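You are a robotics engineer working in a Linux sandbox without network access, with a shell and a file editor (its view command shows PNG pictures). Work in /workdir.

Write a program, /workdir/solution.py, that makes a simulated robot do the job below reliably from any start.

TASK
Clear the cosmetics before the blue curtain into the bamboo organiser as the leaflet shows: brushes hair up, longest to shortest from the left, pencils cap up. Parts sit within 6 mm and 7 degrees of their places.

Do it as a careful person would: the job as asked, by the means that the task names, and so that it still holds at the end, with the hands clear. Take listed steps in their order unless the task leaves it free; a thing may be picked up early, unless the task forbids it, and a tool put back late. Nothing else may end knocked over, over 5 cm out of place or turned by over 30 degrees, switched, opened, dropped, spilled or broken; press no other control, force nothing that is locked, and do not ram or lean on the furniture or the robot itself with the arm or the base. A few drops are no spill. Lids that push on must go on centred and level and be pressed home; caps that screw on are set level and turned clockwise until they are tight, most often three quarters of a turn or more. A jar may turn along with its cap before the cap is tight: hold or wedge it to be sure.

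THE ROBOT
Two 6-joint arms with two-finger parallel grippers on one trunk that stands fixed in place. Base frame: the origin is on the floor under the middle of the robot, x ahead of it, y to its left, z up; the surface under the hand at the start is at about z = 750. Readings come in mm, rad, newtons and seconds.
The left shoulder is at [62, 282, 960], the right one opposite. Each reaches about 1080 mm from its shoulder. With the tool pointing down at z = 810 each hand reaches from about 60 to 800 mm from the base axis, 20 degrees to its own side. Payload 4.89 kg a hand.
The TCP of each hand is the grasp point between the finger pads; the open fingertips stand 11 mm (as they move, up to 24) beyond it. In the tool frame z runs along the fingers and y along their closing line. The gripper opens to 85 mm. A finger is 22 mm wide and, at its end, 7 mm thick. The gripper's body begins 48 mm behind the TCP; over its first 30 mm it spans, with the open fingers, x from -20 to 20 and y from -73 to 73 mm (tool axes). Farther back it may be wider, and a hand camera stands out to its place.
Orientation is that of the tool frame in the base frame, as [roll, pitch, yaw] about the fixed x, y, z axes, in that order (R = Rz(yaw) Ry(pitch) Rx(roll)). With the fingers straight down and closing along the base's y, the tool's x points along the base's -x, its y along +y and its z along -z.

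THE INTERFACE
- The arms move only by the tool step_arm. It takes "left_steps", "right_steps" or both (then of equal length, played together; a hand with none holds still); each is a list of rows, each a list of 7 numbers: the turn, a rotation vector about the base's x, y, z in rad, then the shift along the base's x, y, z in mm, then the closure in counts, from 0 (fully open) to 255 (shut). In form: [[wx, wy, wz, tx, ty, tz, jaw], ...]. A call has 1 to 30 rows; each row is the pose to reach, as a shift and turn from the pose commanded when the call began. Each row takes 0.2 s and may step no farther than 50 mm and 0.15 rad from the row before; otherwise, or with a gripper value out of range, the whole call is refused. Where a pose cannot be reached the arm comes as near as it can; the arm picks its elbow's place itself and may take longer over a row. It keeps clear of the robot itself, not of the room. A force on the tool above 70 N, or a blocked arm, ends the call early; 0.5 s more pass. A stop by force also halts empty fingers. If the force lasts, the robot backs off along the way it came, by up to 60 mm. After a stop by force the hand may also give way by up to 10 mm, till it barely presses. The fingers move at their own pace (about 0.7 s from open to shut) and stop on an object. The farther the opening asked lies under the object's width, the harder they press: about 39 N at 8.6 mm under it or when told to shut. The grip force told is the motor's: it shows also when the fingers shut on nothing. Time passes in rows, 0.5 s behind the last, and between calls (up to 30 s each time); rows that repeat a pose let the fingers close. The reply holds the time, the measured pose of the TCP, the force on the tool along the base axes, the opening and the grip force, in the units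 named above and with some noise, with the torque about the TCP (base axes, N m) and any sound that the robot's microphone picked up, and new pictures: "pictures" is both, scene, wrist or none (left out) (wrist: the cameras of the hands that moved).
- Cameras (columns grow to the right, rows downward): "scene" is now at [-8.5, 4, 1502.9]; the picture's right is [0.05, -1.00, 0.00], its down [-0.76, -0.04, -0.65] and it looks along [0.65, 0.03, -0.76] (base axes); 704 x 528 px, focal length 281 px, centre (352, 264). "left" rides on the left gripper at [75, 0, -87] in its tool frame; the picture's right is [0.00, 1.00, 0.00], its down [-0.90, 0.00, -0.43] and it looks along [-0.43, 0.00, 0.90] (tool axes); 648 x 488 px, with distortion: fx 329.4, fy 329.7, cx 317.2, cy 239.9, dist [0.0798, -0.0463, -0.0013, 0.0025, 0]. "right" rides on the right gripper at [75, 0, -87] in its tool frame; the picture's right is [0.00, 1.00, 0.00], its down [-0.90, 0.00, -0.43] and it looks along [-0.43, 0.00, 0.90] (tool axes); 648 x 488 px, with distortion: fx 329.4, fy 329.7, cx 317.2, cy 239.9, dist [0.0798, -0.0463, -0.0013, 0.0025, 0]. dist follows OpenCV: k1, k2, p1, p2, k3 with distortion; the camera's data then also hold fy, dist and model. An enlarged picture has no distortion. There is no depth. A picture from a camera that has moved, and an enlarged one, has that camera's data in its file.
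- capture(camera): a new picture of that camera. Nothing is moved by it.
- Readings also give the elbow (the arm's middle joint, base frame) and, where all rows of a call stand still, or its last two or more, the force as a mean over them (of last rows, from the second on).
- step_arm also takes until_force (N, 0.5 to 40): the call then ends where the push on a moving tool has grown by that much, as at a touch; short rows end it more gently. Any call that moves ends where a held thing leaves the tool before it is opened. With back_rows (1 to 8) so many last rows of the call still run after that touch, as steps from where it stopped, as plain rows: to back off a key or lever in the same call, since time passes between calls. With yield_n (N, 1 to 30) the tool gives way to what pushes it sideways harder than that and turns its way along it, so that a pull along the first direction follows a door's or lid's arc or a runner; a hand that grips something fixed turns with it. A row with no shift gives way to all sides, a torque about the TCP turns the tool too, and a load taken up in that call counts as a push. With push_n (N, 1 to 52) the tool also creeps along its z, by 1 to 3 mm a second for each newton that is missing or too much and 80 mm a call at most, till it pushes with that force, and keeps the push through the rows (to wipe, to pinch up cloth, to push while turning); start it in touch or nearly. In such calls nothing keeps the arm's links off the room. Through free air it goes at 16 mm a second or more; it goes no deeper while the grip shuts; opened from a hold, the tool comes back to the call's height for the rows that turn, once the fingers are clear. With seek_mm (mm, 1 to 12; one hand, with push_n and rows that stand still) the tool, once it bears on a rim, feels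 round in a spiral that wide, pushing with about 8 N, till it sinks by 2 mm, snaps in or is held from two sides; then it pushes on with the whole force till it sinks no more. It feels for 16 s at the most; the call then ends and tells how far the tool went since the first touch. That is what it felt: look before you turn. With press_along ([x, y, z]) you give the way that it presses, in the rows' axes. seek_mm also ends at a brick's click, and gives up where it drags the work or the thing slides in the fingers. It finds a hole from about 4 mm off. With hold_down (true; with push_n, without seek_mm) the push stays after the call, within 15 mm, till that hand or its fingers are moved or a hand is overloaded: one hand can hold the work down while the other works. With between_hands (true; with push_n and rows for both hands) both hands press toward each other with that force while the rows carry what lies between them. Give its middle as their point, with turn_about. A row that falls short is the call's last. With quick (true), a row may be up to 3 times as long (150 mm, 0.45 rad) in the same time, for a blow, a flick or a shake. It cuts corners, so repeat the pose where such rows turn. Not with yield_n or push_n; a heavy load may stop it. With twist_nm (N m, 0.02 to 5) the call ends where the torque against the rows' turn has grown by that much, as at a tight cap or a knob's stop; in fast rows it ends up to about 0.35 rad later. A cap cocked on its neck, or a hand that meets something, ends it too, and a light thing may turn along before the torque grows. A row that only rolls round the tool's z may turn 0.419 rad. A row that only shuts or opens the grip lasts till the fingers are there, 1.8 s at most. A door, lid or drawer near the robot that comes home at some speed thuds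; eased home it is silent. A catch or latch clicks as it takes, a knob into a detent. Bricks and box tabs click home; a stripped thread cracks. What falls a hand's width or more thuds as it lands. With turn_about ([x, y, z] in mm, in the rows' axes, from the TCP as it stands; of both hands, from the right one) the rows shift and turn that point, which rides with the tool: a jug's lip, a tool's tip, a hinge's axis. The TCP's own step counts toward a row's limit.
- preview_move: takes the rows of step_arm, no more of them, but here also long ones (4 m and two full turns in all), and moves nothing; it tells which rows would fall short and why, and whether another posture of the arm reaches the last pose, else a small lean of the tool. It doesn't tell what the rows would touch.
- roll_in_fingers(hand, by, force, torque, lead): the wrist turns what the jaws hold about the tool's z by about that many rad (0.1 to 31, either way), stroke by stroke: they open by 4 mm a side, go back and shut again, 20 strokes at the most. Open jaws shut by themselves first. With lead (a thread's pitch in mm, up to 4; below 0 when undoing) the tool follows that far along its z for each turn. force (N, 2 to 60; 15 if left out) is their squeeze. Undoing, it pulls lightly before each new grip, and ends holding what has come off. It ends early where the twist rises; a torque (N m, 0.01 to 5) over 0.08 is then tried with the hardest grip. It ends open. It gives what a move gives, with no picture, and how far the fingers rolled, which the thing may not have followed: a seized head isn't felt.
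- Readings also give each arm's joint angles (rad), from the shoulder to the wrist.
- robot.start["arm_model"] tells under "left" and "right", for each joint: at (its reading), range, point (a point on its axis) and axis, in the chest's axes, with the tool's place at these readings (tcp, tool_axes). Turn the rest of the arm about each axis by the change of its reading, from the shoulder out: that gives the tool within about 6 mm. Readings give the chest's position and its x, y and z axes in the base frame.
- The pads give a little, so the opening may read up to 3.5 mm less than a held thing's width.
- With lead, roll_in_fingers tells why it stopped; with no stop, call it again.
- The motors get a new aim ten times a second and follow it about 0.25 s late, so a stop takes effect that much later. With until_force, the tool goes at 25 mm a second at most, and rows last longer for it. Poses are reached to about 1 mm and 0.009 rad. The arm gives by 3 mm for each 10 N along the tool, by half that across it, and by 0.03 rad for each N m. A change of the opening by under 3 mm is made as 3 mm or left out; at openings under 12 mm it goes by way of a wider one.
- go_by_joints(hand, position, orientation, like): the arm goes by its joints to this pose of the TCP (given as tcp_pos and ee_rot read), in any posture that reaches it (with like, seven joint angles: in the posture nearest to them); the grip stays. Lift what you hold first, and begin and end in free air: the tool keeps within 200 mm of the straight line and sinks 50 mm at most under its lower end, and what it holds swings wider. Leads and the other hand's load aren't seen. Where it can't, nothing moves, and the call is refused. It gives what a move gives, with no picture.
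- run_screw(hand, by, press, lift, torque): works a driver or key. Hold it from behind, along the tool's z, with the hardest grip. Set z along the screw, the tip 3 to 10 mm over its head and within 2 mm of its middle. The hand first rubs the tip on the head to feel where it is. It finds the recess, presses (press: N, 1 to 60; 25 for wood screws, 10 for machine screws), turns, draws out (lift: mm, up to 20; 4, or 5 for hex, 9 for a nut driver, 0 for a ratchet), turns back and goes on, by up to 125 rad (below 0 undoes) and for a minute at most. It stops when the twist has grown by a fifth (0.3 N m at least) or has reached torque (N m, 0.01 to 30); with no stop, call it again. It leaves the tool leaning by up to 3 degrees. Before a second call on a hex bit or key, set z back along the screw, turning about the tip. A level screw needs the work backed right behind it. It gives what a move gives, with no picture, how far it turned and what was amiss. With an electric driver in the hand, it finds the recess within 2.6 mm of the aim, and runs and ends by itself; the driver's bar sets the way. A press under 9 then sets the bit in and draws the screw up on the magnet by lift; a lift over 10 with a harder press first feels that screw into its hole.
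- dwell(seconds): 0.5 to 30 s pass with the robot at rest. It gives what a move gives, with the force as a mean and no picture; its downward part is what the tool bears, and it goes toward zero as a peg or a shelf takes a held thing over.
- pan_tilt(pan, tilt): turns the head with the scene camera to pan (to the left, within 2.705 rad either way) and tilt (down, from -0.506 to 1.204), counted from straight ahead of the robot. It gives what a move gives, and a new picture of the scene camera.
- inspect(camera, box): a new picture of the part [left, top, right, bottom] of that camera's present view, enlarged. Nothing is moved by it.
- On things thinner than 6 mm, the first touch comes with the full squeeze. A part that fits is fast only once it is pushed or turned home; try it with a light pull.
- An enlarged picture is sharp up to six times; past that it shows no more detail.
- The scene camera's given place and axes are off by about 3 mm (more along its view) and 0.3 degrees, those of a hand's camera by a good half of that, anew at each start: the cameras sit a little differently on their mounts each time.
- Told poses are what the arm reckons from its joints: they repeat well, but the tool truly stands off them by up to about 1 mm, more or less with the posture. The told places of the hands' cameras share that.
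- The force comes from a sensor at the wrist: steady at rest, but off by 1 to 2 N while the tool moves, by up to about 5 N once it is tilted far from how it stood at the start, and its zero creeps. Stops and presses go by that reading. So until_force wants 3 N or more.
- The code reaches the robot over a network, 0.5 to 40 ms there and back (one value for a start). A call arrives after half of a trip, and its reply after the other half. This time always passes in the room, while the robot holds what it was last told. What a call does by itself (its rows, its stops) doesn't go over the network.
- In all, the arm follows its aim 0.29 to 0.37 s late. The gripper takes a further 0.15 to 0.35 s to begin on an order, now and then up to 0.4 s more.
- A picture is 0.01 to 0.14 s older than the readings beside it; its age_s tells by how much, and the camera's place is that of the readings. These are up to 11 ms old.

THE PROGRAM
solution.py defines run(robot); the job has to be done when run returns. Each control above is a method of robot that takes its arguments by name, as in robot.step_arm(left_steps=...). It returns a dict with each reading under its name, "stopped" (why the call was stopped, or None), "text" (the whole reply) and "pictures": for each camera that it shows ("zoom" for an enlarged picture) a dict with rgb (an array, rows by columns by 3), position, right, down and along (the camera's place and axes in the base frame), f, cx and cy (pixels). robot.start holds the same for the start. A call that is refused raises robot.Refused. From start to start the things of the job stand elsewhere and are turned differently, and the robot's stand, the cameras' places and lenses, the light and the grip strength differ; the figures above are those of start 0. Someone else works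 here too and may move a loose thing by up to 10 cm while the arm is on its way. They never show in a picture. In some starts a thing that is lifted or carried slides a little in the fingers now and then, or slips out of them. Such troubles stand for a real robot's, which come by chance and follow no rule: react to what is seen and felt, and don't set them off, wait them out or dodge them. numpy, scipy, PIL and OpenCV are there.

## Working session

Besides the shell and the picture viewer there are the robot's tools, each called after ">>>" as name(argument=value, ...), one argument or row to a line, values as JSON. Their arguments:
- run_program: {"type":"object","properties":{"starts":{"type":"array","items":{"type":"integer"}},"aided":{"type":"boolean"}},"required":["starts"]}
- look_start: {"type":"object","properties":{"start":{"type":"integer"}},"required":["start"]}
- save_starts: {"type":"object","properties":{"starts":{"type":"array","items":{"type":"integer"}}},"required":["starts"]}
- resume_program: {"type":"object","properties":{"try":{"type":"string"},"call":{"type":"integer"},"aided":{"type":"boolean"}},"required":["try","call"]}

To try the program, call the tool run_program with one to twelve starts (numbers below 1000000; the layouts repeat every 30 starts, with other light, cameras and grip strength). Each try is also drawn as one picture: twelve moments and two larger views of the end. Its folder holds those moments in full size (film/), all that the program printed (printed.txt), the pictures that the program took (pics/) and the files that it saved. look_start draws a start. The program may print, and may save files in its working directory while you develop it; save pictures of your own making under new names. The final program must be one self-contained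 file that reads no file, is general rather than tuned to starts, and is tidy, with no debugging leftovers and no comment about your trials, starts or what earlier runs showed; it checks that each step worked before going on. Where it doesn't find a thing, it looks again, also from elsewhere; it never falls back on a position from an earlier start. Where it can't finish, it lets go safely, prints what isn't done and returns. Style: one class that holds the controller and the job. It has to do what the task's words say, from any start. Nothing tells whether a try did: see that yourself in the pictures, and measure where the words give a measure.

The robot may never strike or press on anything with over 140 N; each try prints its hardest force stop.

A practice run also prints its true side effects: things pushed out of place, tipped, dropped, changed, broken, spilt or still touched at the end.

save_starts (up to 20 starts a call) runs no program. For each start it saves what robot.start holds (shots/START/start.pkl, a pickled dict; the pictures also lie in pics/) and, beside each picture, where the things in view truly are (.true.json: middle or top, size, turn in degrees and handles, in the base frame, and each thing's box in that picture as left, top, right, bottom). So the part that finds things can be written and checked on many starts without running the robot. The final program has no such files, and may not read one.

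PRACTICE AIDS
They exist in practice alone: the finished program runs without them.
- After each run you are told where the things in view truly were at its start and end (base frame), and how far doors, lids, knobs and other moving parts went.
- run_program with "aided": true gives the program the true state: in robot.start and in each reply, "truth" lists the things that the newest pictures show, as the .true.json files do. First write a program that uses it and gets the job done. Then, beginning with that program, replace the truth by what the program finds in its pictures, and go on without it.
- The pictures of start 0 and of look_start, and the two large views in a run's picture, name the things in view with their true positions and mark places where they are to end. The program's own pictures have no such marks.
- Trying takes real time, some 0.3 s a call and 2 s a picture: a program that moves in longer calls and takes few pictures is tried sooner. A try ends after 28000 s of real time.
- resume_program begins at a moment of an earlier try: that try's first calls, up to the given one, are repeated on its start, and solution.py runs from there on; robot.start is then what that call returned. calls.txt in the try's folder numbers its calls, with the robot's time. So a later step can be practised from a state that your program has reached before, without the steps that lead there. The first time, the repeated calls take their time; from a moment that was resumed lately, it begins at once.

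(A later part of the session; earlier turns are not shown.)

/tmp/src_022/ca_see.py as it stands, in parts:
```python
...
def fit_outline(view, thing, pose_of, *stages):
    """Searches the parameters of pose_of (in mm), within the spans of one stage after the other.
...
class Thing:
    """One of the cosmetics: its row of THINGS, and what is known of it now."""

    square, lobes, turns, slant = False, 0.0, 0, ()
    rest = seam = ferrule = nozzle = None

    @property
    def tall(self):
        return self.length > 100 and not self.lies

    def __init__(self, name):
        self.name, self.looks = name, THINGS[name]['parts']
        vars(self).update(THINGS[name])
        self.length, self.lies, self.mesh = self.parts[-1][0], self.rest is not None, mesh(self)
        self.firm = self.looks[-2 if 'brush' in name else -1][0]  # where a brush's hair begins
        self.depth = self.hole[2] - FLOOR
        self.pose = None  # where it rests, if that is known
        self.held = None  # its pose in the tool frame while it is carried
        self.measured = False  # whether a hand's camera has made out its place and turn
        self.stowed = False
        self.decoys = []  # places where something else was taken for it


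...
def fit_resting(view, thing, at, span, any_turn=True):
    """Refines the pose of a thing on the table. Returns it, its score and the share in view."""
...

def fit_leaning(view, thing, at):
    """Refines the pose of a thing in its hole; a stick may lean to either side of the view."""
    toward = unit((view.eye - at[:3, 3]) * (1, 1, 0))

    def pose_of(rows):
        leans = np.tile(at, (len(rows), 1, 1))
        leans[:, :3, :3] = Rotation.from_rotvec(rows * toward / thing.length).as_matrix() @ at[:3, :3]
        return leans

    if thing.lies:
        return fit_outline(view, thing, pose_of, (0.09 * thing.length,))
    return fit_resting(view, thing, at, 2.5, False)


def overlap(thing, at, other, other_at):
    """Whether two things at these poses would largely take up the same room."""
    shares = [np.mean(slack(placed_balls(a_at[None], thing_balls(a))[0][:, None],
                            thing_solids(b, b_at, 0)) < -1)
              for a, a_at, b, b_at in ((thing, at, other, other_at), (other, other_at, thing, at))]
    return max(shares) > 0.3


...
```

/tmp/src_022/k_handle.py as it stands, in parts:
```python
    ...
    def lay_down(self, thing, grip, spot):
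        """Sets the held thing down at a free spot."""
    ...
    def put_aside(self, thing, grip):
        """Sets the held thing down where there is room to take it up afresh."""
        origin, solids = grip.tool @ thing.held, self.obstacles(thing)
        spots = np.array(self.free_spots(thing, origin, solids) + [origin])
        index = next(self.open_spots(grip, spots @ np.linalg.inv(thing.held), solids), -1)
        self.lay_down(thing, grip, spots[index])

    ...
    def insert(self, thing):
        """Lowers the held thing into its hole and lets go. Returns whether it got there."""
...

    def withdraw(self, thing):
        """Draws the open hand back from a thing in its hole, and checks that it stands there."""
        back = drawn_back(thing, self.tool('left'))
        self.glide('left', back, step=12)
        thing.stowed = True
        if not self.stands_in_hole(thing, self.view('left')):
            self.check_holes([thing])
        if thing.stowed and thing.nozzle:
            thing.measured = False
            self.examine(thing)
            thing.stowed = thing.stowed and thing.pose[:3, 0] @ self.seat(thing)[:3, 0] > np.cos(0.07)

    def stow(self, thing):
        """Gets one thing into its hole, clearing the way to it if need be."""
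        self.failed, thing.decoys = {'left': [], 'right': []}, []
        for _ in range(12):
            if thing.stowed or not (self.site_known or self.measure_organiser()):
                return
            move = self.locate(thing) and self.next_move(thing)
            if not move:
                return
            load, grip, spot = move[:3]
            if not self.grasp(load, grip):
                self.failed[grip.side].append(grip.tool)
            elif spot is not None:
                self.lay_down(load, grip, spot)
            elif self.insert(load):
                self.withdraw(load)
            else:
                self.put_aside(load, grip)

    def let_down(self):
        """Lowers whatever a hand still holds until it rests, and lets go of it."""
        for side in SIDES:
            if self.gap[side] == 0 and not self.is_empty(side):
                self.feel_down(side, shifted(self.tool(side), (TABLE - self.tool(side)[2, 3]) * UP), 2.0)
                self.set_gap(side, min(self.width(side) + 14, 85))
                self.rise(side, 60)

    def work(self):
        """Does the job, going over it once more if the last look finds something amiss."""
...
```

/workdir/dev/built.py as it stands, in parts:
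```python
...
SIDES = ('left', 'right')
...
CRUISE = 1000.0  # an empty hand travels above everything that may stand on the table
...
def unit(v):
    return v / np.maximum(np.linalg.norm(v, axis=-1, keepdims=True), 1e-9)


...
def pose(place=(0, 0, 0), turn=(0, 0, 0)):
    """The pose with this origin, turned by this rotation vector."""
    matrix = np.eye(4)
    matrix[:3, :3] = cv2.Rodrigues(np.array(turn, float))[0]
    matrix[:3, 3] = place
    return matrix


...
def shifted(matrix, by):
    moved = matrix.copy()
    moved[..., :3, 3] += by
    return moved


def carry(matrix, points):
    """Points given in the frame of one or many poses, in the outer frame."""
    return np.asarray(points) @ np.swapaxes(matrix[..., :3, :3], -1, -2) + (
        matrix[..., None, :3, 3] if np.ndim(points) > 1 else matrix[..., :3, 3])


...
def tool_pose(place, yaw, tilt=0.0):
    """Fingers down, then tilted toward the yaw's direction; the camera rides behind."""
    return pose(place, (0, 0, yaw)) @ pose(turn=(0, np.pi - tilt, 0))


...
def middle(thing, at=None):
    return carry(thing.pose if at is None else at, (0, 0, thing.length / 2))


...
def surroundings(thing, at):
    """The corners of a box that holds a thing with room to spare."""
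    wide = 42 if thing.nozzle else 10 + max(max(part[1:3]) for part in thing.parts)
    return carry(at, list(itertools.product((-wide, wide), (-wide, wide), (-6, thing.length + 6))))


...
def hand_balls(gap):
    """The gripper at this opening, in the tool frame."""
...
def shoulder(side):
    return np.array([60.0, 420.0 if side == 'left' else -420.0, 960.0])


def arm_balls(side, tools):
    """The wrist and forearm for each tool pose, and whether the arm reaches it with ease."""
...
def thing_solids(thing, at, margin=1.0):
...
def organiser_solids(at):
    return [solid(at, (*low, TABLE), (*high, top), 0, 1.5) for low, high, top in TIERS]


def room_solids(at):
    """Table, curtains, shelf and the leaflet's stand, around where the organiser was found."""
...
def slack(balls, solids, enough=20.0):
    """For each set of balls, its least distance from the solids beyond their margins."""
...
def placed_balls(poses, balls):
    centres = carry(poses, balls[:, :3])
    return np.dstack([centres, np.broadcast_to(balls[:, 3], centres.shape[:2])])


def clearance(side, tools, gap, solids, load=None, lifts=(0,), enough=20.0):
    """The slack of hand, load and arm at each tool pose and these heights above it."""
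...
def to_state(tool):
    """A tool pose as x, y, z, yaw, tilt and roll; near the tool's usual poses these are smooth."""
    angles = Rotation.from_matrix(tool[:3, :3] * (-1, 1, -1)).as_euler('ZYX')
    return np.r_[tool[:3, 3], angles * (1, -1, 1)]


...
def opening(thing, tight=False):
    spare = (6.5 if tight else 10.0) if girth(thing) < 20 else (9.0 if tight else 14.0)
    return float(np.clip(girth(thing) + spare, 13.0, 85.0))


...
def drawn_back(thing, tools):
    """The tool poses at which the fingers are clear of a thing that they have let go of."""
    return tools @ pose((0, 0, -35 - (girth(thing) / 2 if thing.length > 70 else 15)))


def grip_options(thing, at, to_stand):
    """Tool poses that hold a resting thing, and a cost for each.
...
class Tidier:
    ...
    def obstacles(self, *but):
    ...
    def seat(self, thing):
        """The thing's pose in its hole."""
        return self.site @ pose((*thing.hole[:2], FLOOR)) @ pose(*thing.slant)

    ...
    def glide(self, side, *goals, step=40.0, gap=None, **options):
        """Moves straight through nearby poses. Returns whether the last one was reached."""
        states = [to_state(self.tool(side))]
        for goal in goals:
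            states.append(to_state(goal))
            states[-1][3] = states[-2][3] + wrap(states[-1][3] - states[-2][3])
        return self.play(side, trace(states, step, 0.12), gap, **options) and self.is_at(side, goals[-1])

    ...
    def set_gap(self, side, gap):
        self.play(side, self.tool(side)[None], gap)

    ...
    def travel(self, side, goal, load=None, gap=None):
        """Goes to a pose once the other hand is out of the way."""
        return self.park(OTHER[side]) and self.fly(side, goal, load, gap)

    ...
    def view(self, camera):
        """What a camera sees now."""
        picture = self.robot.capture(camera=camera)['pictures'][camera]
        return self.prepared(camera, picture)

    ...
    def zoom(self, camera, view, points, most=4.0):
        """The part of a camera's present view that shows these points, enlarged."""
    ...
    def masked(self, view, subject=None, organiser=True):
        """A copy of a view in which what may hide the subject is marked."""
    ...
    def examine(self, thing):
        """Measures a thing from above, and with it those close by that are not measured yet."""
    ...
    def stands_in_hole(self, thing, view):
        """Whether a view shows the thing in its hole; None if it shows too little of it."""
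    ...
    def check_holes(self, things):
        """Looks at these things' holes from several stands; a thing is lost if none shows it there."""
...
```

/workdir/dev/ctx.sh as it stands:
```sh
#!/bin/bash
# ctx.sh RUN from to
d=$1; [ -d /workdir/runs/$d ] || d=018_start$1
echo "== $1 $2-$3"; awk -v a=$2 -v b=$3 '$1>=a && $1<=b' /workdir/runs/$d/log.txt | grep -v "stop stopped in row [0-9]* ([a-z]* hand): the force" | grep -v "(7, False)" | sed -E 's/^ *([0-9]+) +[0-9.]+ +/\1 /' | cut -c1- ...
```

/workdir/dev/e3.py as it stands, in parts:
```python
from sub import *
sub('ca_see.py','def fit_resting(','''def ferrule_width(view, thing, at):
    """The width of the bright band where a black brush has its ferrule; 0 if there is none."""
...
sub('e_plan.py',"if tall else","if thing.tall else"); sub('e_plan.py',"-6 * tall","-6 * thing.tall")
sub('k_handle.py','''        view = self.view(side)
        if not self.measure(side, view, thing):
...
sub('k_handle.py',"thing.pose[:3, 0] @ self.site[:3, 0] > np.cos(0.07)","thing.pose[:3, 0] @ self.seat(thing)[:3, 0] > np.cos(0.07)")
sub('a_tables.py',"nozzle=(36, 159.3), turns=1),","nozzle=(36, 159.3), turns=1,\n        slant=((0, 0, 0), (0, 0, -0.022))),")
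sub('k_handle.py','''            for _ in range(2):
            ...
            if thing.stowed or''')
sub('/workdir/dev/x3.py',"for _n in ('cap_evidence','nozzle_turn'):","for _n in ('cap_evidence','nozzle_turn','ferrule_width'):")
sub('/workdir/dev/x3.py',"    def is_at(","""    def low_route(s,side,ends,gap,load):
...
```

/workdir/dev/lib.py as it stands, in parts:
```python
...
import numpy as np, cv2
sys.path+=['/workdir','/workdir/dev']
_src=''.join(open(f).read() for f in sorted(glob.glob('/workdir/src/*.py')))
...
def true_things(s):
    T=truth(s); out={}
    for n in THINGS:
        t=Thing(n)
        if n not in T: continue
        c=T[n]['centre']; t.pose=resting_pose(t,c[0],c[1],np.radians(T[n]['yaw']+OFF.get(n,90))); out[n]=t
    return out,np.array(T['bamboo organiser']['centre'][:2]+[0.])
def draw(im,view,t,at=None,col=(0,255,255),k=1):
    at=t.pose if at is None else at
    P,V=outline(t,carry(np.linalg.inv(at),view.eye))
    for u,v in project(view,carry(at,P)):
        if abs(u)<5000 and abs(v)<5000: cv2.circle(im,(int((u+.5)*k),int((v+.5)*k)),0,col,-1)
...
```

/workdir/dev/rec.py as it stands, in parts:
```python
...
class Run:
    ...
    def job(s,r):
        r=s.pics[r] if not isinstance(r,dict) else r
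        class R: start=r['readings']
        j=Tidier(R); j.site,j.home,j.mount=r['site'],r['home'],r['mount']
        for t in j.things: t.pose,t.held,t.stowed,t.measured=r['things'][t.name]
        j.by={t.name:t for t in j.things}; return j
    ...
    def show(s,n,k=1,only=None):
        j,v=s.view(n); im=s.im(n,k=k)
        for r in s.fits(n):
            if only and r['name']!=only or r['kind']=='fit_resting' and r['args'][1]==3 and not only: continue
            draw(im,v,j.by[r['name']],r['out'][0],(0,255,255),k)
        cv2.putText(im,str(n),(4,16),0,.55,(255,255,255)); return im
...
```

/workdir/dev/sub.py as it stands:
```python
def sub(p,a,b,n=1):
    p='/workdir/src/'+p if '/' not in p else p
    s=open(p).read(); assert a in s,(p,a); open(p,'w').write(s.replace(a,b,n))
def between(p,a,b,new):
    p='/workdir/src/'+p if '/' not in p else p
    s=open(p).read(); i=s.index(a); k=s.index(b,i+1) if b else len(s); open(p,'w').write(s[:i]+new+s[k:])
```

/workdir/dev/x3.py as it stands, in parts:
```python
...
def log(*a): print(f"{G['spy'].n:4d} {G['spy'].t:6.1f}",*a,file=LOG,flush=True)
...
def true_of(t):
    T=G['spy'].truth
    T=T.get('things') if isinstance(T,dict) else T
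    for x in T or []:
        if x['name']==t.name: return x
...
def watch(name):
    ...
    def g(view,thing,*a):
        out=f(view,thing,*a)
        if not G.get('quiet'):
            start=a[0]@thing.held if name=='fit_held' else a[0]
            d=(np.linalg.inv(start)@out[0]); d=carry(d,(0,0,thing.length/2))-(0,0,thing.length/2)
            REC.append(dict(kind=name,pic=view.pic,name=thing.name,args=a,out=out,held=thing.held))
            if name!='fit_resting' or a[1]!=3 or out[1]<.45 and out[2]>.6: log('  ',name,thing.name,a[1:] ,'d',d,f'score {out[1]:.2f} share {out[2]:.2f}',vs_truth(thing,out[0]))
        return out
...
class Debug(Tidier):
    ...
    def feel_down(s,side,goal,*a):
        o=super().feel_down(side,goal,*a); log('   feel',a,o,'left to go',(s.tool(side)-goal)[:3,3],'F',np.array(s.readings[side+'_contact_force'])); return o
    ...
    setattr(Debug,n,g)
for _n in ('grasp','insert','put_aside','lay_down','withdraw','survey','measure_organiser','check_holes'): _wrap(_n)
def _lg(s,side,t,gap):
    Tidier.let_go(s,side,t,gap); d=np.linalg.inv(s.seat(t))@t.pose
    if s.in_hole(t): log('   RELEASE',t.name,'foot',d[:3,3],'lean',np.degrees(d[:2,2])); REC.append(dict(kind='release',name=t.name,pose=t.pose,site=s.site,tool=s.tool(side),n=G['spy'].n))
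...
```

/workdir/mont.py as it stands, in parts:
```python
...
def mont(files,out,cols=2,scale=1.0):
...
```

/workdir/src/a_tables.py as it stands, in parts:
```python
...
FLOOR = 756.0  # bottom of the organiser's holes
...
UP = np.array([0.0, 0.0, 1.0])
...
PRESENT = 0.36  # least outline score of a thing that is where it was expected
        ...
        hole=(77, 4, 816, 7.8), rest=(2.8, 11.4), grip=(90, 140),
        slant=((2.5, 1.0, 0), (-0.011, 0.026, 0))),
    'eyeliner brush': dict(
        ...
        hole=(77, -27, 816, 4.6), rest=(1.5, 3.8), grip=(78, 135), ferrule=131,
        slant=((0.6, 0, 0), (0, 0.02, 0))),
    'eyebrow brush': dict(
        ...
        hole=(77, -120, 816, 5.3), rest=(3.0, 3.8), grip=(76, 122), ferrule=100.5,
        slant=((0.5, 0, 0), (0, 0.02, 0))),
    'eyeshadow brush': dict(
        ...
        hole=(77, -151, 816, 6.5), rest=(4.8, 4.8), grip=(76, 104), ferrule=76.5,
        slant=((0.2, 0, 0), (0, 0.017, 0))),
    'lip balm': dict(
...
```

>>> run_program(
  starts=[122,125,136,139],
  aided=true,
)

```text
start 122: the program ran to its end; ended at 528 s after 253 calls; force stops 0; side effects: none; picture: runs/023_start122/film.png
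truly, at the start (base frame, mm): bamboo organiser middle [712.0, 265.0, 783.0], turned -90.0 degrees; face cream jar middle [635.0, 5.0, 770.0], turned 2.0 degrees; cleansing balm jar middle [848.0, -244.0, 767.0], turned -90.0 degrees; face powder jar middle [826.0, -316.0, 769.0], turned -100.0 degrees; foundation bottle middle [886.0, -140.0, 777.0], turned 129.0 degrees; toner bottle middle [728.0, -468.0, 827.0], turned -78.0 degrees; lotion pump bottle middle [881.0, -470.0, 822.0], turned 84.0 degrees; lip balm middle [749.0, -65.0, 757.0], turned -174.0 degrees; eyeliner pen middle [655.0, -226.0, 754.0], turned -56.0 degrees; eyebrow pencil middle [802.0, 63.0, 755.0], turned 64.0 degrees; lip liner middle [721.0, -110.0, 754.0], turned -173.0 degrees; powder brush middle [747.0, -200.0, 757.0], turned 122.0 degrees; eyeliner brush middle [754.0, -17.0, 753.0], turned -37.0 degrees; eyebrow brush middle [799.0, -81.0, 756.0], turned -85.0 degrees; blush brush middle [831.0, -379.0, 757.0], turned 160.0 degrees; lip brush middle [706.0, -362.0, 753.0], turned 141.0 degrees
truly, at the end (base frame, mm): bamboo organiser middle [713.0, 265.0, 783.0], turned -90.0 degrees; face cream jar middle [635.0, 5.0, 770.0], turned 2.0 degrees; cleansing balm jar middle [848.0, -244.0, 767.0], turned -90.0 degrees; face powder jar middle [826.0, -316.0, 769.0], turned -100.0 degrees; foundation bottle middle [886.0, -140.0, 777.0], turned 129.0 degrees; toner bottle middle [728.0, -468.0, 827.0], turned -78.0 degrees; lotion pump bottle middle [881.0, -470.0, 822.0], turned 84.0 degrees; lip balm middle [749.0, -65.0, 757.0], turned -174.0 degrees; eyeliner pen middle [655.0, -226.0, 754.0], turned -56.0 degrees; eyebrow pencil middle [802.0, 63.0, 755.0], turned 64.0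 degrees; lip liner middle [721.0, -110.0, 754.0], turned -173.0 degrees; powder brush middle [798.0, 271.0, 846.0], turned 180.0 degrees; eyeliner brush middle [754.0, -17.0, 753.0], turned -37.0 degrees; eyebrow brush middle [799.0, -81.0, 756.0], turned -85.0 degrees; blush brush middle [831.0, -379.0, 757.0], turned 160.0 degrees; lip brush middle [706.0, -362.0, 753.0], turned 141.0 degrees
t 528 calls 253 lose powder brush@210

start 125: the program ran to its end; ended at 577 s after 282 calls; force stops 0; side effects: none; picture: runs/023_start125/film.png
truly, at the start (base frame, mm): bamboo organiser middle [662.0, 315.0, 783.0], turned -90.0 degrees; face cream jar middle [795.0, -120.0, 770.0], turned -70.0 degrees; cleansing balm jar middle [798.0, -194.0, 767.0], turned -90.0 degrees; face powder jar middle [706.0, -444.0, 769.0], turned 108.0 degrees; foundation bottle middle [792.0, -68.0, 777.0], turned -84.0 degrees; toner bottle middle [845.0, -487.0, 827.0], turned -83.0 degrees; lotion pump bottle middle [831.0, -389.0, 822.0], turned -90.0 degrees; lip balm middle [699.0, -15.0, 757.0], turned -174.0 degrees; eyeliner pen middle [607.0, -199.0, 754.0], turned -19.0 degrees; eyebrow pencil middle [732.0, 112.0, 755.0], turned 58.0 degrees; lip liner middle [671.0, -55.0, 754.0], turned 178.0 degrees; powder brush middle [686.0, -171.0, 757.0], turned 114.0 degrees; eyeliner brush middle [704.0, 33.0, 753.0], turned -37.0 degrees; eyebrow brush middle [749.0, -31.0, 756.0], turned -85.0 degrees; blush brush middle [781.0, -329.0, 757.0], turned 160.0 degrees; lip brush middle [686.0, -338.0, 753.0], turned 173.0 degrees
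truly, at the end (base frame, mm): bamboo organiser middle [664.0, 316.0, 783.0], turned -90.0 degrees; face cream jar middle [795.0, -120.0, 770.0], turned -70.0 degrees; cleansing balm jar middle [798.0, -194.0, 767.0], turned -90.0 degrees; face powder jar middle [706.0, -444.0, 769.0], turned 108.0 degrees; foundation bottle middle [792.0, -68.0, 777.0], turned -84.0 degrees; toner bottle middle [845.0, -487.0, 827.0], turned -83.0 degrees; lotion pump bottle middle [831.0, -389.0, 822.0], turned -90.0 degrees; lip balm middle [699.0, -15.0, 757.0], turned -174.0 degrees; eyeliner pen middle [607.0, -199.0, 754.0], turned -19.0 degrees; eyebrow pencil middle [732.0, 112.0, 755.0], turned 58.0 degrees; lip liner middle [671.0, -55.0, 754.0], turned 178.0 degrees; powder brush middle [749.0, 321.0, 846.0], turned 180.0 degrees; eyeliner brush middle [704.0, 33.0, 753.0], turned -37.0 degrees; eyebrow brush middle [749.0, -31.0, 756.0], turned -85.0 degrees; blush brush middle [781.0, -329.0, 757.0], turned 160.0 degrees; lip brush middle [686.0, -338.0, 753.0], turned 173.0 degrees
t 577 calls 282 lose powder brush@237

start 136: the program ran to its end; ended at 742 s after 328 calls; force stops 0; side effects: none; picture: runs/023_start136/film.png
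truly, at the start (base frame, mm): bamboo organiser middle [658.0, 417.0, 783.0], turned -90.0 degrees; face cream jar middle [796.0, -20.0, 770.0], turned -70.0 degrees; cleansing balm jar middle [798.0, -94.0, 767.0], turned -90.0 degrees; face powder jar middle [776.0, -166.0, 769.0], turned -100.0 degrees; foundation bottle middle [792.0, 32.0, 777.0], turned -84.0 degrees; toner bottle middle [784.0, -361.0, 827.0], turned -178.0 degrees; lotion pump bottle middle [705.0, -341.0, 822.0], turned -59.0 degrees; lip balm middle [614.0, 125.0, 757.0], turned 170.0 degrees; eyeliner pen middle [628.0, -149.0, 754.0], turned -17.0 degrees; eyebrow pencil middle [740.0, 210.0, 755.0], turned 68.0 degrees; lip liner middle [671.0, 40.0, 754.0], turned -173.0 degrees; powder brush middle [695.0, -63.0, 757.0], turned 114.0 degrees; eyeliner brush middle [704.0, 133.0, 753.0], turned -37.0 degrees; eyebrow brush middle [749.0, 69.0, 756.0], turned -85.0 degrees; blush brush middle [781.0, -229.0, 757.0], turned 160.0 degrees; lip brush middle [665.0, -245.0, 753.0], turned 160.0 degrees
truly, at the end (base frame, mm): bamboo organiser middle [658.0, 417.0, 783.0], turned -90.0 degrees; face cream jar middle [796.0, -20.0, 770.0], turned -70.0 degrees; cleansing balm jar middle [798.0, -94.0, 767.0], turned -90.0 degrees; face powder jar middle [776.0, -166.0, 769.0], turned -100.0 degrees; foundation bottle middle [792.0, 32.0, 777.0], turned -84.0 degrees; toner bottle middle [784.0, -361.0, 827.0], turned -178.0 degrees; lotion pump bottle middle [705.0, -341.0, 822.0], turned -59.0 degrees; lip balm middle [614.0, 125.0, 757.0], turned 170.0 degrees; eyeliner pen middle [628.0, -149.0, 754.0], turned -17.0 degrees; eyebrow pencil middle [740.0, 210.0, 755.0], turned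 68.0 degrees; lip liner middle [671.0, 40.0, 754.0], turned -173.0 degrees; powder brush middle [737.0, 427.0, 847.0], turned -180.0 degrees; eyeliner brush middle [704.0, 133.0, 753.0], turned -37.0 degrees; eyebrow brush middle [749.0, 69.0, 756.0], turned -85.0 degrees; blush brush middle [781.0, -229.0, 757.0], turned 160.0 degrees; lip brush middle [665.0, -245.0, 753.0], turned 160.0 degrees
t 742 calls 328

start 139: the program ran to its end; ended at 750 s after 338 calls; force stops 0; side effects: none; picture: runs/023_start139/film.png
truly, at the start (base frame, mm): bamboo organiser middle [712.0, 365.0, 783.0], turned -90.0 degrees; face cream jar middle [846.0, -70.0, 770.0], turned -70.0 degrees; cleansing balm jar middle [848.0, -144.0, 767.0], turned -90.0 degrees; face powder jar middle [826.0, -216.0, 769.0], turned -100.0 degrees; foundation bottle middle [842.0, -18.0, 777.0], turned -84.0 degrees; toner bottle middle [793.0, -389.0, 827.0], turned 107.0 degrees; lotion pump bottle middle [697.0, -365.0, 822.0], turned -16.0 degrees; lip balm middle [659.0, 145.0, 757.0], turned -178.0 degrees; eyeliner pen middle [664.0, -161.0, 754.0], turned -55.0 degrees; eyebrow pencil middle [782.0, 162.0, 755.0], turned 58.0 degrees; lip liner middle [721.0, -10.0, 754.0], turned -173.0 degrees; powder brush middle [732.0, -114.0, 757.0], turned 109.0 degrees; eyeliner brush middle [754.0, 83.0, 753.0], turned -37.0 degrees; eyebrow brush middle [799.0, 19.0, 756.0], turned -85.0 degrees; blush brush middle [840.0, -286.0, 757.0], turned 158.0 degrees; lip brush middle [727.0, -270.0, 753.0], turned 145.0 degrees
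truly, at the end (base frame, mm): bamboo organiser middle [712.0, 365.0, 783.0], turned -90.0 degrees; face cream jar middle [846.0, -70.0, 770.0], turned -70.0 degrees; cleansing balm jar middle [848.0, -144.0, 767.0], turned -90.0 degrees; face powder jar middle [826.0, -216.0, 769.0], turned -100.0 degrees; foundation bottle middle [842.0, -18.0, 777.0], turned -84.0 degrees; toner bottle middle [793.0, -389.0, 827.0], turned 107.0 degrees; lotion pump bottle middle [697.0, -365.0, 822.0], turned -16.0 degrees; lip balm middle [659.0, 145.0, 757.0], turned -178.0 degrees; eyeliner pen middle [664.0, -161.0, 754.0], turned -55.0 degrees; eyebrow pencil middle [782.0, 162.0, 755.0], turned 58.0 degrees; lip liner middle [721.0, -10.0, 754.0], turned -173.0 degrees; powder brush middle [791.0, 373.0, 847.0], turned 180.0 degrees; eyeliner brush middle [754.0, 83.0, 753.0], turned -37.0 degrees; eyebrow brush middle [799.0, 19.0, 756.0], turned -85.0 degrees; blush brush middle [840.0, -286.0, 757.0], turned 158.0 degrees; lip brush middle [727.0, -270.0, 753.0], turned 145.0 degrees
t 750 calls 338
```

```bash
cd /workdir; for d in runs/023_*; do echo $d; grep -h RESULT $d/log.txt | cut -c1-100; done; grep -B14 -m1 RESULT runs/023_start122/log.txt | cut -c1-170
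```

```text
runs/023_start122
 101  178.8 RESULT 0 2.0 4.0 2 -0.6 -1.3 2.1 [712.0, 265.0, 783.0]
 136  266.9 RESULT 1 5.0 1.0 2 -0.7 -0.4 -0.2 [712.0, 265.0, 783.0]
 171  353.6 RESULT 2 1.0 4.0 1 0.3 -0.7 -0.2 [712.0, 265.0, 783.0]
 206  440.9 RESULT 3 1.0 -7.0 7 -0.6 -1.3 -0.2 [712.0, 265.0, 783.0]
runs/023_start125
  97  157.2 RESULT 0 1.0 -7.0 6 0.0 0.4 -2.1 [662.0, 315.0, 783.0]
 131  236.9 RESULT 1 5.0 1.0 3 -0.1 -0.6 5.4 [662.0, 315.0, 783.0]
 165  319.3 RESULT 2 1.0 4.0 2 0.1 -0.2 0.5 [662.0, 315.0, 783.0]
 199  401.4 RESULT 3 1.0 4.0 2 -0.5 -0.5 0.7 [662.0, 315.0, 783.0]
 233  483.9 RESULT 0 -3.0 -8.0 8 0.0 -0.6 0.8 [662.0, 315.0, 783.0]
runs/023_start136
  90  146.5 RESULT 0 1.0 5.0 2 -0.2 -0.8 -0.1 [658.0, 417.0, 783.0]
 124  231.8 RESULT 1 4.0 2.0 2 -0.6 -0.4 -0.1 [658.0, 417.0, 783.0]
 158  317.1 RESULT 2 -7.0 2.0 6 0.0 -0.7 0.0 [658.0, 417.0, 783.0]
 192  401.3 RESULT 3 2.0 5.0 2 -0.1 -0.1 -0.5 [658.0, 417.0, 783.0]
 226  486.5 RESULT 0 2.0 4.0 1 -0.9 -0.6 -0.4 [658.0, 417.0, 783.0]
 260  572.0 RESULT 1 4.0 2.0 2 -0.9 -0.0 -1.1 [658.0, 417.0, 783.0]
 294  657.8 RESULT 2 1.0 5.0 1 0.2 -0.7 -1.4 [658.0, 417.0, 783.0]
 328  742.2 RESULT 3 2.0 6.0 4 -0.7 -0.5 2.0 [658.0, 417.0, 783.0]
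runs/023_start139
 100  172.0 RESULT 0 3.0 5.0 3 -0.2 -0.7 1.3 [712.0, 365.0, 783.0]
 134  254.8 RESULT 1 5.0 2.0 3 -1.0 -0.2 0.1 [712.0, 365.0, 783.0]
 168  337.1 RESULT 2 2.0 5.0 3 -0.6 -0.9 -0.2 [712.0, 365.0, 783.0]
 202  418.3 RESULT 3 3.0 4.0 2 -1.1 -0.8 4.0 [712.0, 365.0, 783.0]
 236  500.6 RESULT 0 3.0 5.0 3 -1.4 -0.3 0.7 [712.0, 365.0, 783.0]
 270  583.1 RESULT 1 5.0 2.0 3 -1.0 -0.2 -0.3 [712.0, 365.0, 783.0]
 304  664.9 RESULT 2 1.0 4.0 2 -0.8 -0.9 3.6 [712.0, 365.0, 783.0]
 338  749.5 RESULT 3 2.0 4.0 2 -1.0 -1.1 -4.0 [712.0, 365.0, 783.0]
  83  125.8    fit_resting powder brush (7, False) d [-0.  -0.1 -0. ] score 0.78 share 1.00 true-est [-0.6  0.5 -0.1] tilt 87 yaw 60.0
  86  132.2    feel (4.5, 4.0) False left to go [ 0.3 -0.  -0. ] F [ 0.2 -1.   0.2]
  87  134.0    stop stopped in row 7 (left hand): the force on the tool changed by as much [] [657.3 -90.5 777.6] [-0.5 -0.2  1.6] 22.7
  87  134.0    feel (0.8,) True left to go [ 0.2 -0.8  4.4] F [-0.5 -0.2  1.6]
  89  136.4 GRASP powder brush True w 12.5 85.1
  92  145.1    organiser [-0.5  0.2  0. ] yaw 1.5 sup 0.97 [711.7 265.6   0.2]
  94  150.1    feel (1.2, 4.0) False left to go [ 0.1 -0.2 -0.9] F [ 0.6 -1.4  1.8]
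  95  153.2    feel (4.0, 7.0) False left to go [-0.6 -0.6  0.5] F [ 0.5 -1.   1.3]
  96  155.5    stop stopped in row 9 (left hand): the force on the tool changed by as much [] [771.1 273.  864.3] [ 0.8 -2.4  1.3] 12.5
  96  155.5    feel (0.8, 3.0) True left to go [-0.5 -0.7 10.1] F [ 0.8 -2.4  1.3]
  97  156.8    RELEASE powder brush foot [-0.6 -1.3  2.1] lean [0.1 0.2]
  97  156.8 INSERT powder brush True w 19.8 85.1
  99  158.3    fit_leaning powder brush () d [-0.  -0.1 -0. ] score 0.68 share 1.00 true-est [-0.  -0.7 -1.2] tilt 2 yaw -180.0
  99  158.3 WITHDRAW powder brush None w 19.8 85.1
 101  178.8 RESULT 0 2.0 4.0 2 -0.6 -1.3 2.1 [712.0, 265.0, 783.0]
```

```bash
cd /workdir; cat > /tmp/e4.py <<'E'
import sys; sys.path.append('/workdir/dev')
from sub import *
sub('a_tables.py',"slant=((2.5, 1.0, 0), (-0.011, 0.026, 0))),","slant=((2.6, 1.1, 0), (-0.008, 0.019, 0)), lean=0.044),")
sub('a_tables.py',"slant=((0.6, 0, 0), (0, 0.02, 0))),","slant=((0.6, 0, 0), (0, 0.02, 0)), lean=0.09),")
sub('a_tables.py',"slant=((0.5, 0, 0), (0, 0.02, 0))),","slant=((0.5, 0, 0), (0, 0.02, 0)), lean=0.1),")
sub('a_tables.py',"slant=((0.2, 0, 0), (0, 0.017, 0))),","slant=((0.2, 0, 0), (0, 0.017, 0)), lean=0.1),")
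sub('ca_see.py',"rest = seam = ferrule = nozzle = None","rest = seam = ferrule = nozzle = lean = None")
between('ca_see.py','def fit_leaning(','def overlap(','''def fit_leaning(view, thing, at, way=None):
    """Refines the pose of a thing in its hole; a stick may lean along a way, else across the view."""
    if not thing.lies:
        return fit_resting(view, thing, at, 2.5, False)
    way = np.cross(UP, view.eye - at[:3, 3]) if way is None else way
    way, height = unit(way * (1, 1, 0)), (thing.depth + thing.firm) / 2

    def pose_of(rows):  # the shift of the part that shows, and that of the foot
        leans = shifted(np.tile(at, (len(rows), 1, 1)), rows[:, 1:] / 0.4 * way)
        turns = (rows[:, :1] - rows[:, 1:] / 0.4) / height * np.cross(UP, way)
        leans[:, :3, :3] = Rotation.from_rotvec(turns).as_matrix() @ at[:3, :3]
        return leans

    return fit_outline(view, thing, pose_of, (0.14 * height, 0), (2, 3.5 if thing.lean else 0))


''')
between('k_handle.py','    def withdraw(','    def stow(','''    def withdraw(self, thing):
        """Draws the open hand back from a thing in its hole, and checks how it stands there."""
        self.glide('left', drawn_back(thing, self.tool('left')), step=12)
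        thing.stowed, front, foot = True, self.view('left'), self.seat(thing)[:3, 3]
        if not self.stands_in_hole(thing, front):
            self.check_holes([thing])
        elif thing.lean and self.travel('left', tool_pose(foot + (-45, -100, 220), 1.0, 0.5)):
            aside = self.zoom('left', self.view('left'), surroundings(thing, thing.pose))
            at, score, _ = fit_leaning(self.masked(aside, thing), thing, thing.pose, foot - front.eye)
            thing.pose = at if score > PRESENT else thing.pose
        if thing.stowed and thing.nozzle:
            thing.measured = False
            self.examine(thing)
            thing.stowed = thing.stowed and thing.pose[:3, 0] @ self.seat(thing)[:3, 0] > np.cos(0.07)

    def lift_out(self, thing, held):
        """Takes a brush out of its hole by the grip that set it there. Returns whether it did."""
        tool, gap, height = thing.pose @ np.linalg.inv(held), opening(thing, True), thing.depth + 18
        room = clearance('left', tool, gap, self.obstacles(thing), lifts=(0, height / 2, height))[0]
        if room < -1.5 or not self.travel('left', drawn_back(thing, tool), gap=gap):
            return False
        if self.feel_down('left', tool, 4.0, 4.0):
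            self.glide('left', drawn_back(thing, tool), step=12)
            return False
        self.set_gap('left', 0)
        thing.held, thing.pose, thing.stowed = held, None, False
        self.glide('left', shifted(tool, height * UP), step=8)
        return True

    def set_in(self, thing, grip):
        """Sets the held thing into its hole, and a brush anew while it comes to lean too far."""
        held = thing.held
        for leniency in 1.0, 1.1, 1.15, 1.2, 1.3, np.inf:
            if not self.insert(thing):
                return self.put_aside(thing, grip)
            self.withdraw(thing)
            if not (thing.stowed and thing.lean and np.arccos(thing.pose[2, 2]) > leniency * thing.lean
                    and self.lift_out(thing, held)):
                return

''')
sub('k_handle.py','''            elif spot is not None:
                self.lay_down(load, grip, spot)
            elif self.insert(load):
                self.withdraw(load)
            else:
                self.put_aside(load, grip)
''','''            elif spot is None:
                self.set_in(load, grip)
            else:
                self.lay_down(load, grip, spot)
''')
sub('/workdir/dev/x3.py',"for _n in ('grasp','insert',","for _n in ('lift_out','grasp','insert',")
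sub('/workdir/dev/x3.py',"def _lg(s,side,t,gap):","""_wd=Debug.withdraw
def _withdraw(s,t):
    _wd(s,t)
    if t.lean and t.stowed:
        x=true_of(t) or dict(centre=[0,0],tilt=-1); h=carry(s.site,(*t.hole[:2],0))[:2]
        log('LEAN',t.name,'est %.1f'%np.degrees(np.arccos(t.pose[2,2])),np.degrees(t.pose[:2,2]),'c',middle(t)[:2]-h,'true',x['tilt'],np.array(x['centre'][:2])-h)
Debug.withdraw=_withdraw
def _lg(s,side,t,gap):""")
sub('/workdir/dev/x3.py',"a[1:] ,'d'","a[1:] if name=='fit_resting' else '','d'")
E
python3 /tmp/e4.py; cat > dev/x5.py <<'E'
def _work(s):
    for t in s.things[:6]: s.stow(t)
Debug.work=_work
E
dev/build.sh dev/x3.py dev/x5.py; cd dev; export OMP_NUM_THREADS=1 OPENBLAS_NUM_THREADS=1; cat > n2.py <<'E'
from lib import *
for s in range(30):
    T,o=true_things(s); site=pose(o); sol=room_solids(site)+organiser_solids(site)
    out=[]
    for n in ('powder brush','eyeliner brush','lip brush','eyeshadow brush'):
        t=Thing(n); out.append(clearance('left',tool_pose(carry(site,(*t.hole[:2],FLOOR))+(-45,-100,220),1.0,.5),20,sol,lifts=(0,25))[0])
    if min(out)<15: print(s,o,np.array(out))
E
python3 n2.py
```

```text
(no output)
```

```bash
cd /workdir; export OMP_NUM_THREADS=1 OPENBLAS_NUM_THREADS=1; dev/ctx.sh 022_start121 436 447 150; dev/ctx.sh 022_start125 332 360 150 | grep -v fit_rest;  dev/ctx.sh 022_start133 316 324 150 | grep -v fit_rest; dev/ctx.sh 022_start133 358 366 150 | grep -v fit_rest; grep -h "toner" runs/022_start99/log.txt | cut -c1-170 | head; grep -h "PLAN toner" runs/020_start99/log.txt | cut -c1-200
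```

```text
== 022_start121 436-447
437 fit_resting toner bottle (2.5, False) d [ 1.9 -0.8 -0. ] score 0.47 share 0.97 true-est [-1.3 -0.1 -7.9] tilt 0 yaw -131.0
437 fit_leaning toner bottle () d [ 1.9 -0.8 -0. ] score 0.47 share 0.97 true-est [-1.3 -0.1 -7.9] tilt 0 yaw -131.0
437 WITHDRAW toner bottle None w 59.3 63.8
437 PLAN lotion pump bottle -> ('lotion pump bottle', 'left', 'room 8.0 gap 64', array([651.3,  39.3, 841. ,  89.5,  59.8,   0. ]), None) 0.0s
439 fit_resting lotion pump bottle (8, False) d [-4.2 -4.5  0. ] score 0.43 share 0.27 true-est [ -0.9   6.5 -10.5] tilt 0 yaw -25.0
439 GRASP lotion pump bottle False w 85.1 63.8
441 fit_resting lotion pump bottle (8, True) d [0.5 0.4 0. ] score 0.70 share 1.00 true-est [  0.7  -0.2 -10.5] tilt 0 yaw -25.0
442 fit_resting lotion pump bottle (1.5, False) d [-0.1  0.   0. ] score 0.67 share 1.00 true-est [  0.8  -0.1 -10.5] tilt 0 yaw -25.0
442 nozzle_turn lotion pump bottle 0.045
442 PLAN lotion pump bottle -> ('lotion pump bottle', 'left', 'room 8.0 gap 64', array([651.2,  39.9, 841. ,  89.5,  59.8,   0. ]), None) 0.0s
444 fit_resting lotion pump bottle (8, False) d [-5.5 -5.4  0. ] score 0.43 share 0.25 true-est [ -1.3   7.4 -10.5] tilt 0 yaw -25.0
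444 GRASP lotion pump bottle False w 85.1 63.8
446 fit_resting lotion pump bottle (8, True) d [0.  0.2 0. ] score 0.70 share 1.00 true-est [  0.9  -0.2 -10.5] tilt 0 yaw -25.0
447 fit_resting lotion pump bottle (1.5, False) d [-0.2 -0.2  0. ] score 0.67 share 1.00 true-est [  0.8   0.1 -10.5] tilt 0 yaw -25.0
447 nozzle_turn lotion pump bottle 0.003
447 PLAN lotion pump bottle -> ('lotion pump bottle', 'left', 'room 8.0 gap 64', array([645.9,  44.9, 841. ,   0. ,  59.8,   0. ]), array([671.7,  -5.
== 022_start125 332-360
334 feel (4.5, 4.0) False left to go [-0.2  0.2  0.4] F [-0.3  0.9  0.1]
335 feel (0.8,) True left to go [-0.4 -0.1  2.8] F [-0.1  0.8  0.2]
337 GRASP eyebrow pencil True w 9.6 19.5
338 stop stopped in row 5 (left hand): the held thing left the tool; the comman [] [600.   56.3 809.2] [-0.1  0.3 -0.1] 0.0
338 INSERT eyebrow pencil False w 0.0 19.5
339 LOSE eyebrow pencil
339 LAY_DOWN eyebrow pencil None w 0.0 19.5
339 PUT_ASIDE eyebrow pencil None w 0.0 19.5
344 search 1 found ['eyebrow pencil'] missing []
347 cap_evidence eyebrow pencil -2.583
347 SURVEY  None w 84.9 19.5
347 PLAN eyebrow pencil -> ('eyebrow pencil', 'left', 'room 8.0 gap 19', array([ 600.8,   56.3,  777.2, -177.7,  -28.5,    0. ]), None) 0.0s
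354 feel (4.5, 4.0) False left to go [-0.2  0.1 -0.3] F [-0.2  0.7  0.6]
355 feel (0.8,) True left to go [ 0.4 -0.2  3.2] F [-0.8  1.1  1.1]
357 GRASP eyebrow pencil True w 9.6 19.5
358 stop stopped in row 9 (left hand): the held thing left the tool; the comman [] [606.3 105.8 843.3] [-0.6 -0.3 -0.4] 0.0
358 INSERT eyebrow pencil False w 0.0 19.5
359 LOSE eyebrow pencil
359 LAY_DOWN eyebrow pencil None w 0.0 19.5
359 PUT_ASIDE eyebrow pencil None w 0.0 19.5
== 022_start133 316-324
318 feel (4.5, 4.0) False left to go [ 0.1 -0.1  0.3] F [ 0.8 -1.1 -0.8]
319 feel (0.8,) True left to go [ 0.3 -0.1  3.2] F [ 1.3 -1.2 -0.5]
321 GRASP eyebrow pencil True w 9.6 19.2
322 stop stopped in row 5 (left hand): the held thing left the tool; the comman [] [449.7  52.7 807.8] [ 0.7 -0.9 -1.8] 0.0
322 INSERT eyebrow pencil False w 0.0 19.2
323 LOSE eyebrow pencil
323 LAY_DOWN eyebrow pencil None w 0.0 19.2
323 PUT_ASIDE eyebrow pencil None w 0.0 19.2
== 022_start133 358-366
360 feel (4.5, 4.0) False left to go [ 0.1 -0.4  0.2] F [-0.1  0.1  1.6]
361 feel (0.8,) True left to go [0.2 0.7 3. ] F [0.  0.1 2. ]
363 GRASP lip liner True w 8.4 19.2
364 stop stopped in row 7 (left hand): the held thing left the tool; the comman [] [522.3  25.6 817.3] [ 0.  -0.9  0.4] 0.0
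364 INSERT lip liner False w 0.0 19.2
365 LOSE lip liner
365 LAY_DOWN lip liner None w 0.0 19.2
365 PUT_ASIDE lip liner None w 0.0 19.2
 351  610.9 PLAN toner bottle -> None 1.0s
 372  660.0 PLAN toner bottle -> None 0.6s
 448  811.9 PLAN toner bottle -> None 47.2s
 448  811.9 PLAN toner bottle -> None 46.7s
 360  622.2 PLAN toner bottle -> ('toner bottle', 'right', 'room 0.1 gap 60', array([ 838. , -360.1,  869. ,  -39.8,   59.8,    0. ]), array([632.3, 145.4, 835.5])) 1.2s
 379  669.1 PLAN toner bottle -> ('toner bottle', 'left', 'room 8.0 gap 65', array([626.6, 144.7, 849. ,   0. ,  59.8,   0. ]), None) 0.0s
```

```bash
cd /workdir/dev; export OMP_NUM_THREADS=1 OPENBLAS_NUM_THREADS=1; cat > n3.py <<'E'
from rec import *
R=Run('022_start121'); j,v=R.view(439); t=j.by['lotion pump bottle']; m=j.masked(v,t)
im=R.show(439); im2=im.copy(); im2[m.free<.5]//=4; draw(im2,v,t,t.pose,(0,0,255))
mont([im,im2],'/workdir/pics/a.png',2)
E
python3 n3.py; cat > n4.py <<'E'
from rec import *
R=Run('022_start99'); r=[r for r in R.rec if r['kind']=='plan' and r['name']=='toner bottle'][0]
j=R.job(r); t=j.by['toner bottle']; print(t.pose[:3,3]-j.home[:3,3], j.home[:3,3], j.by['lotion pump bottle'].pose[:3,3]-j.home[:3,3])
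sol=j.obstacles(t); tools,costs=grip_options(t,t.pose,False)
for side in SIDES:
    gap=opening(t,True)
    room=clearance(side,tools,gap,sol[1:],lifts=(0,9,25,50,100),enough=8.)
    for k in np.argsort(-room)[:6]:
        P=np.concatenate([shifted(tools[k:k+1],l*UP) for l in (0,9,25,50,100)]); B=np.concatenate([placed_balls(P,hand_balls(gap)),arm_balls(side,P)[0]],1)
        print(side,to_state(tools[k])*[1,1,1,57.3,57.3,57.3],round(room[k],1),[(i,round(float(slack(B,[s]).min()),1)) for i,s in enumerate(sol) if i and slack(B,[s]).min()<3])
print([(x.name,len(thing_solids(x,x.pose))) for x in j.things if x.pose is not None])
E
python3 n4.py
```

```text
[ 179.9  -829.18  750.  ] [662.31 465.43  -0.  ] [ 169.58 -703.68  750.  ]
left [ 837.01 -363.75  848.99    0.     60.16    0.  ] -99.0 [(5, -30.9)]
left [ 836.52 -363.75  847.89    0.     71.62    0.  ] -99.0 [(5, -29.2), (54, -19.4), (55, -34.2), (56, -39.2), (57, -44.4)]
left [ 837.09 -364.65  848.99   10.     60.16    0.  ] -99.0 [(5, -40.3)]
left [ 836.61 -364.74  847.89   10.     71.62   -0.  ] -99.0 [(5, -40.3), (54, -14.9), (55, -28.9), (56, -33.9), (57, -39.9)]
left [ 837.32 -365.53  848.99   20.     60.16    0.  ] -99.0 [(5, -47.7)]
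left [ 836.86 -365.7   847.89   20.     71.63   -0.  ] -99.0 [(5, -49.4), (54, -2.6), (55, -16.6), (56, -21.6), (57, -27.6)]
right [ 838.23 -360.4   848.99  -40.     60.16    0.  ] -0.1 [(1, -0.1), (5, 2.2), (47, 1.6), (48, 0.2)]
right [ 838.23 -360.4   868.99  -40.     60.16    0.  ] -0.1 [(1, -0.1), (5, 2.2)]
right [ 837.28 -360.9   867.89  -30.     71.63    0.  ] -0.3 [(5, -0.3), (57, 1.8)]
right [ 837.71 -361.15  848.99  -30.     60.16    0.  ] -1.1 [(5, -1.1)]
right [ 837.71 -361.15  868.99  -30.     60.16    0.  ] -1.1 [(5, -1.1)]
right [ 838.87 -359.76  868.99  -50.     60.16    0.  ] -3.5 [(1, -3.5), (50, -0.4)]
[('powder brush', 7), ('eyeliner brush', 5), ('eyebrow brush', 4), ('blush brush', 3), ('lip brush', 5), ('eyeshadow brush', 5), ('lip balm', 2), ('eyeliner pen', 1), ('eyebrow pencil', 1), ('lip liner', 1), ('toner bottle', 2), ('lotion pump bottle', 7), ('face cream jar', 2), ('cleansing balm jar', 4), ('face powder jar', 1), ('foundation bottle', 2)]
```

View /workdir/pics/a.png

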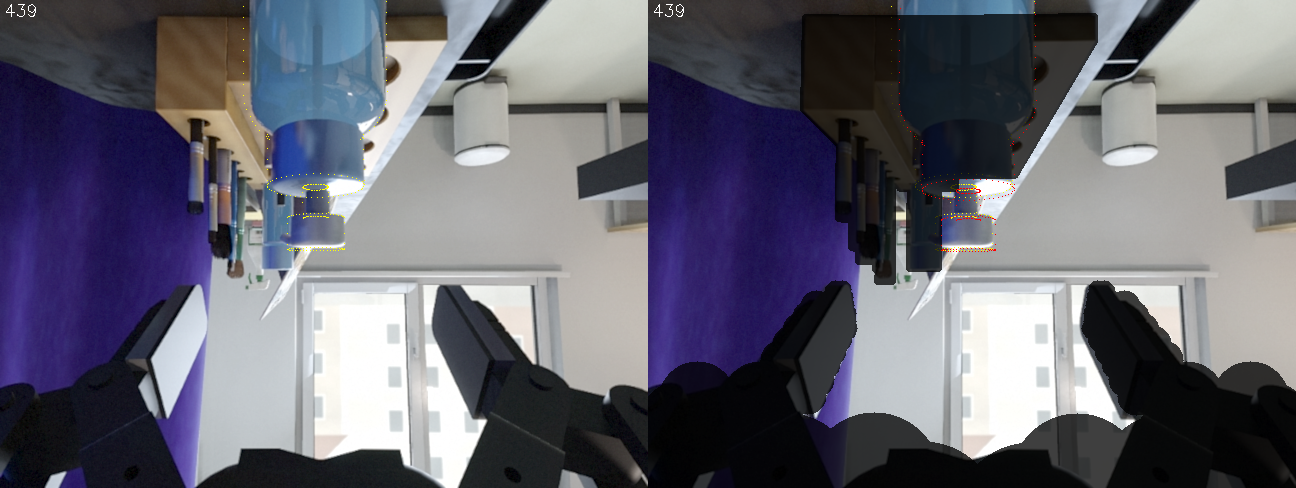

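```bash
cd /workdir/dev; export OMP_NUM_THREADS=1 OPENBLAS_NUM_THREADS=1; grep -n "toner" ../runs/020_start99/log.txt | cut -c1-170 | head -8; sed -n 1,400p ../runs/022_start99/log.txt | awk '$1>=349 && $1<=353' | cut -c1-200; cat > n5.py <<'E'
from rec import *
R=Run('022_start99')
for n,r in R.pics.items():
    p,h,s,m=r['things']['toner bottle']
    if p is not None and n<60: print(n,r['camera'],p[:2,3],m,end=' | ')
r=[r for r in R.rec if r['kind']=='plan' and r['name']=='toner bottle'][0]
j=R.job(r); t=j.by['toner bottle']; print(t.measured)
centre=middle(t); solids=j.obstacles()
for side, short in itertools.product(SIDES, (15, 60, 105,150)):
    way = unit((centre - shoulder(side)) * (1, 1, 0))
    stand = tool_pose(centre * (1, 1, 0) - short * way + CRUISE * UP, np.arctan2(way[1], way[0]) / 2)
    print(side,short,clearance(side, stand, 85, solids)[0])
for s in range(30):
    T,o=true_things(s)
    for n in ('toner bottle','lotion pump bottle'):
        d=T[n].pose[:2,3]-o[:2]
        if d[1]<-790: print(s,n[:5],d,end='; ')
E
python3 n5.py
```

```text
317: 360  622.2 PLAN toner bottle -> ('toner bottle', 'right', 'room 0.1 gap 60', array([ 838. , -360.1,  869. ,  -39.8,   59.8,    0. ]), array([632.3, 145.4, 835.5])) 1
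318: 363  633.1    fit_resting toner bottle (8, True) d [-4.3  5.1  0. ] score 0.69 share 0.57 true-est [ 0.3 -0.6 -8.5] tilt 0 yaw -92.0
319: 364  633.1    fit_resting toner bottle (1.5, False) d [0.  0.1 0. ] score 0.59 share 0.55 true-est [ 0.3 -0.7 -8.5] tilt 0 yaw -92.0
320: 364  633.1    fit_resting toner bottle (7, False) d [0.  0.1 0. ] score 0.59 share 0.55 true-est [ 0.3 -0.7 -8.5] tilt 0 yaw -92.0
322: 368  642.2 GRASP toner bottle True w 14.5 44.8
326: 375  660.5 LAY_DOWN toner bottle None w 14.5 59.5
327: 378  669.1    fit_resting toner bottle (8, True) d [-0.9 -0.2  0. ] score 0.75 share 1.00 true-est [ 0.4 -0.8 -8.5] tilt 0 yaw -61.0
328: 379  669.1    fit_resting toner bottle (1.5, False) d [ 0.1 -0.2  0. ] score 0.70 share 1.00 true-est [ 0.2 -0.7 -8.5] tilt 0 yaw -61.0
 349  609.4    RELEASE lip liner foot [ 0.1 -0.3  1.7] lean [-0.  0.]
 349  609.4 INSERT lip liner True w 14.5 85.2
 351  610.9    fit_leaning lip liner () d [-0.   0.1 -0. ] score 0.69 share 1.00 true-est [ 0.8  0.6 -2.2] tilt 0 yaw -140.0
 351  610.9 WITHDRAW lip liner None w 14.5 85.2
 351  610.9 PLAN toner bottle -> None 1.0s
 351  610.9 PLAN lotion pump bottle -> ('lotion pump bottle', 'left', 'room 8.0 gap 64', array([ 826.8, -237.4,  841. ,   -9.9,   59.8,    0. ]), None) 0.0s
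 353  616.8    fit_resting lotion pump bottle (8, False) d [-0.5  0.3  0. ] score 0.56 share 0.64 true-est [ -0.4  -1.  -10.5] tilt 0 yaw -90.0
34 left [ 842.21 -363.75] False | 35 left [ 842.21 -363.75] False | 36 left [ 842.21 -363.75] False | 37 left [ 842.21 -363.75] False | 39 left [ 842.21 -363.75] False | 40 left [ 842.21 -363.75] False | 41 left [ 842.21 -363.75] False | 43 left [ 842.21 -363.75] False | 44 left [ 842.21 -363.75] False | 45 left [ 842.21 -363.75] False | 47 left [ 842.21 -363.75] False | 48 left [ 842.21 -363.75] False | 49 left [ 842.21 -363.75] False | 50 left [ 842.21 -363.75] False | 52 left [ 842.21 -363.75] False | 53 left [ 842.21 -363.75] False | 55 left [ 842.21 -363.75] False | 56 left [ 842.21 -363.75] False | 57 left [ 842.21 -363.75] False | False
left 15 -99.0
left 60 -99.0
left 105 -99.0
left 150 -99.0
right 15 -34.29110518306493
right 60 -36.73161018179576
right 105 -4.249862502033203
right 150 20.0
1 toner [ 177. -812.]; 3 toner [ 179. -794.]; 5 toner [ 183. -802.]; 7 toner [ 155. -804.]; 9 toner [ 176. -824.]; 10 toner [ 172. -810.]; 15 lotio [ 105. -809.]; 21 toner [ 163. -798.]; 28 toner [ 173. -793.]; 
```

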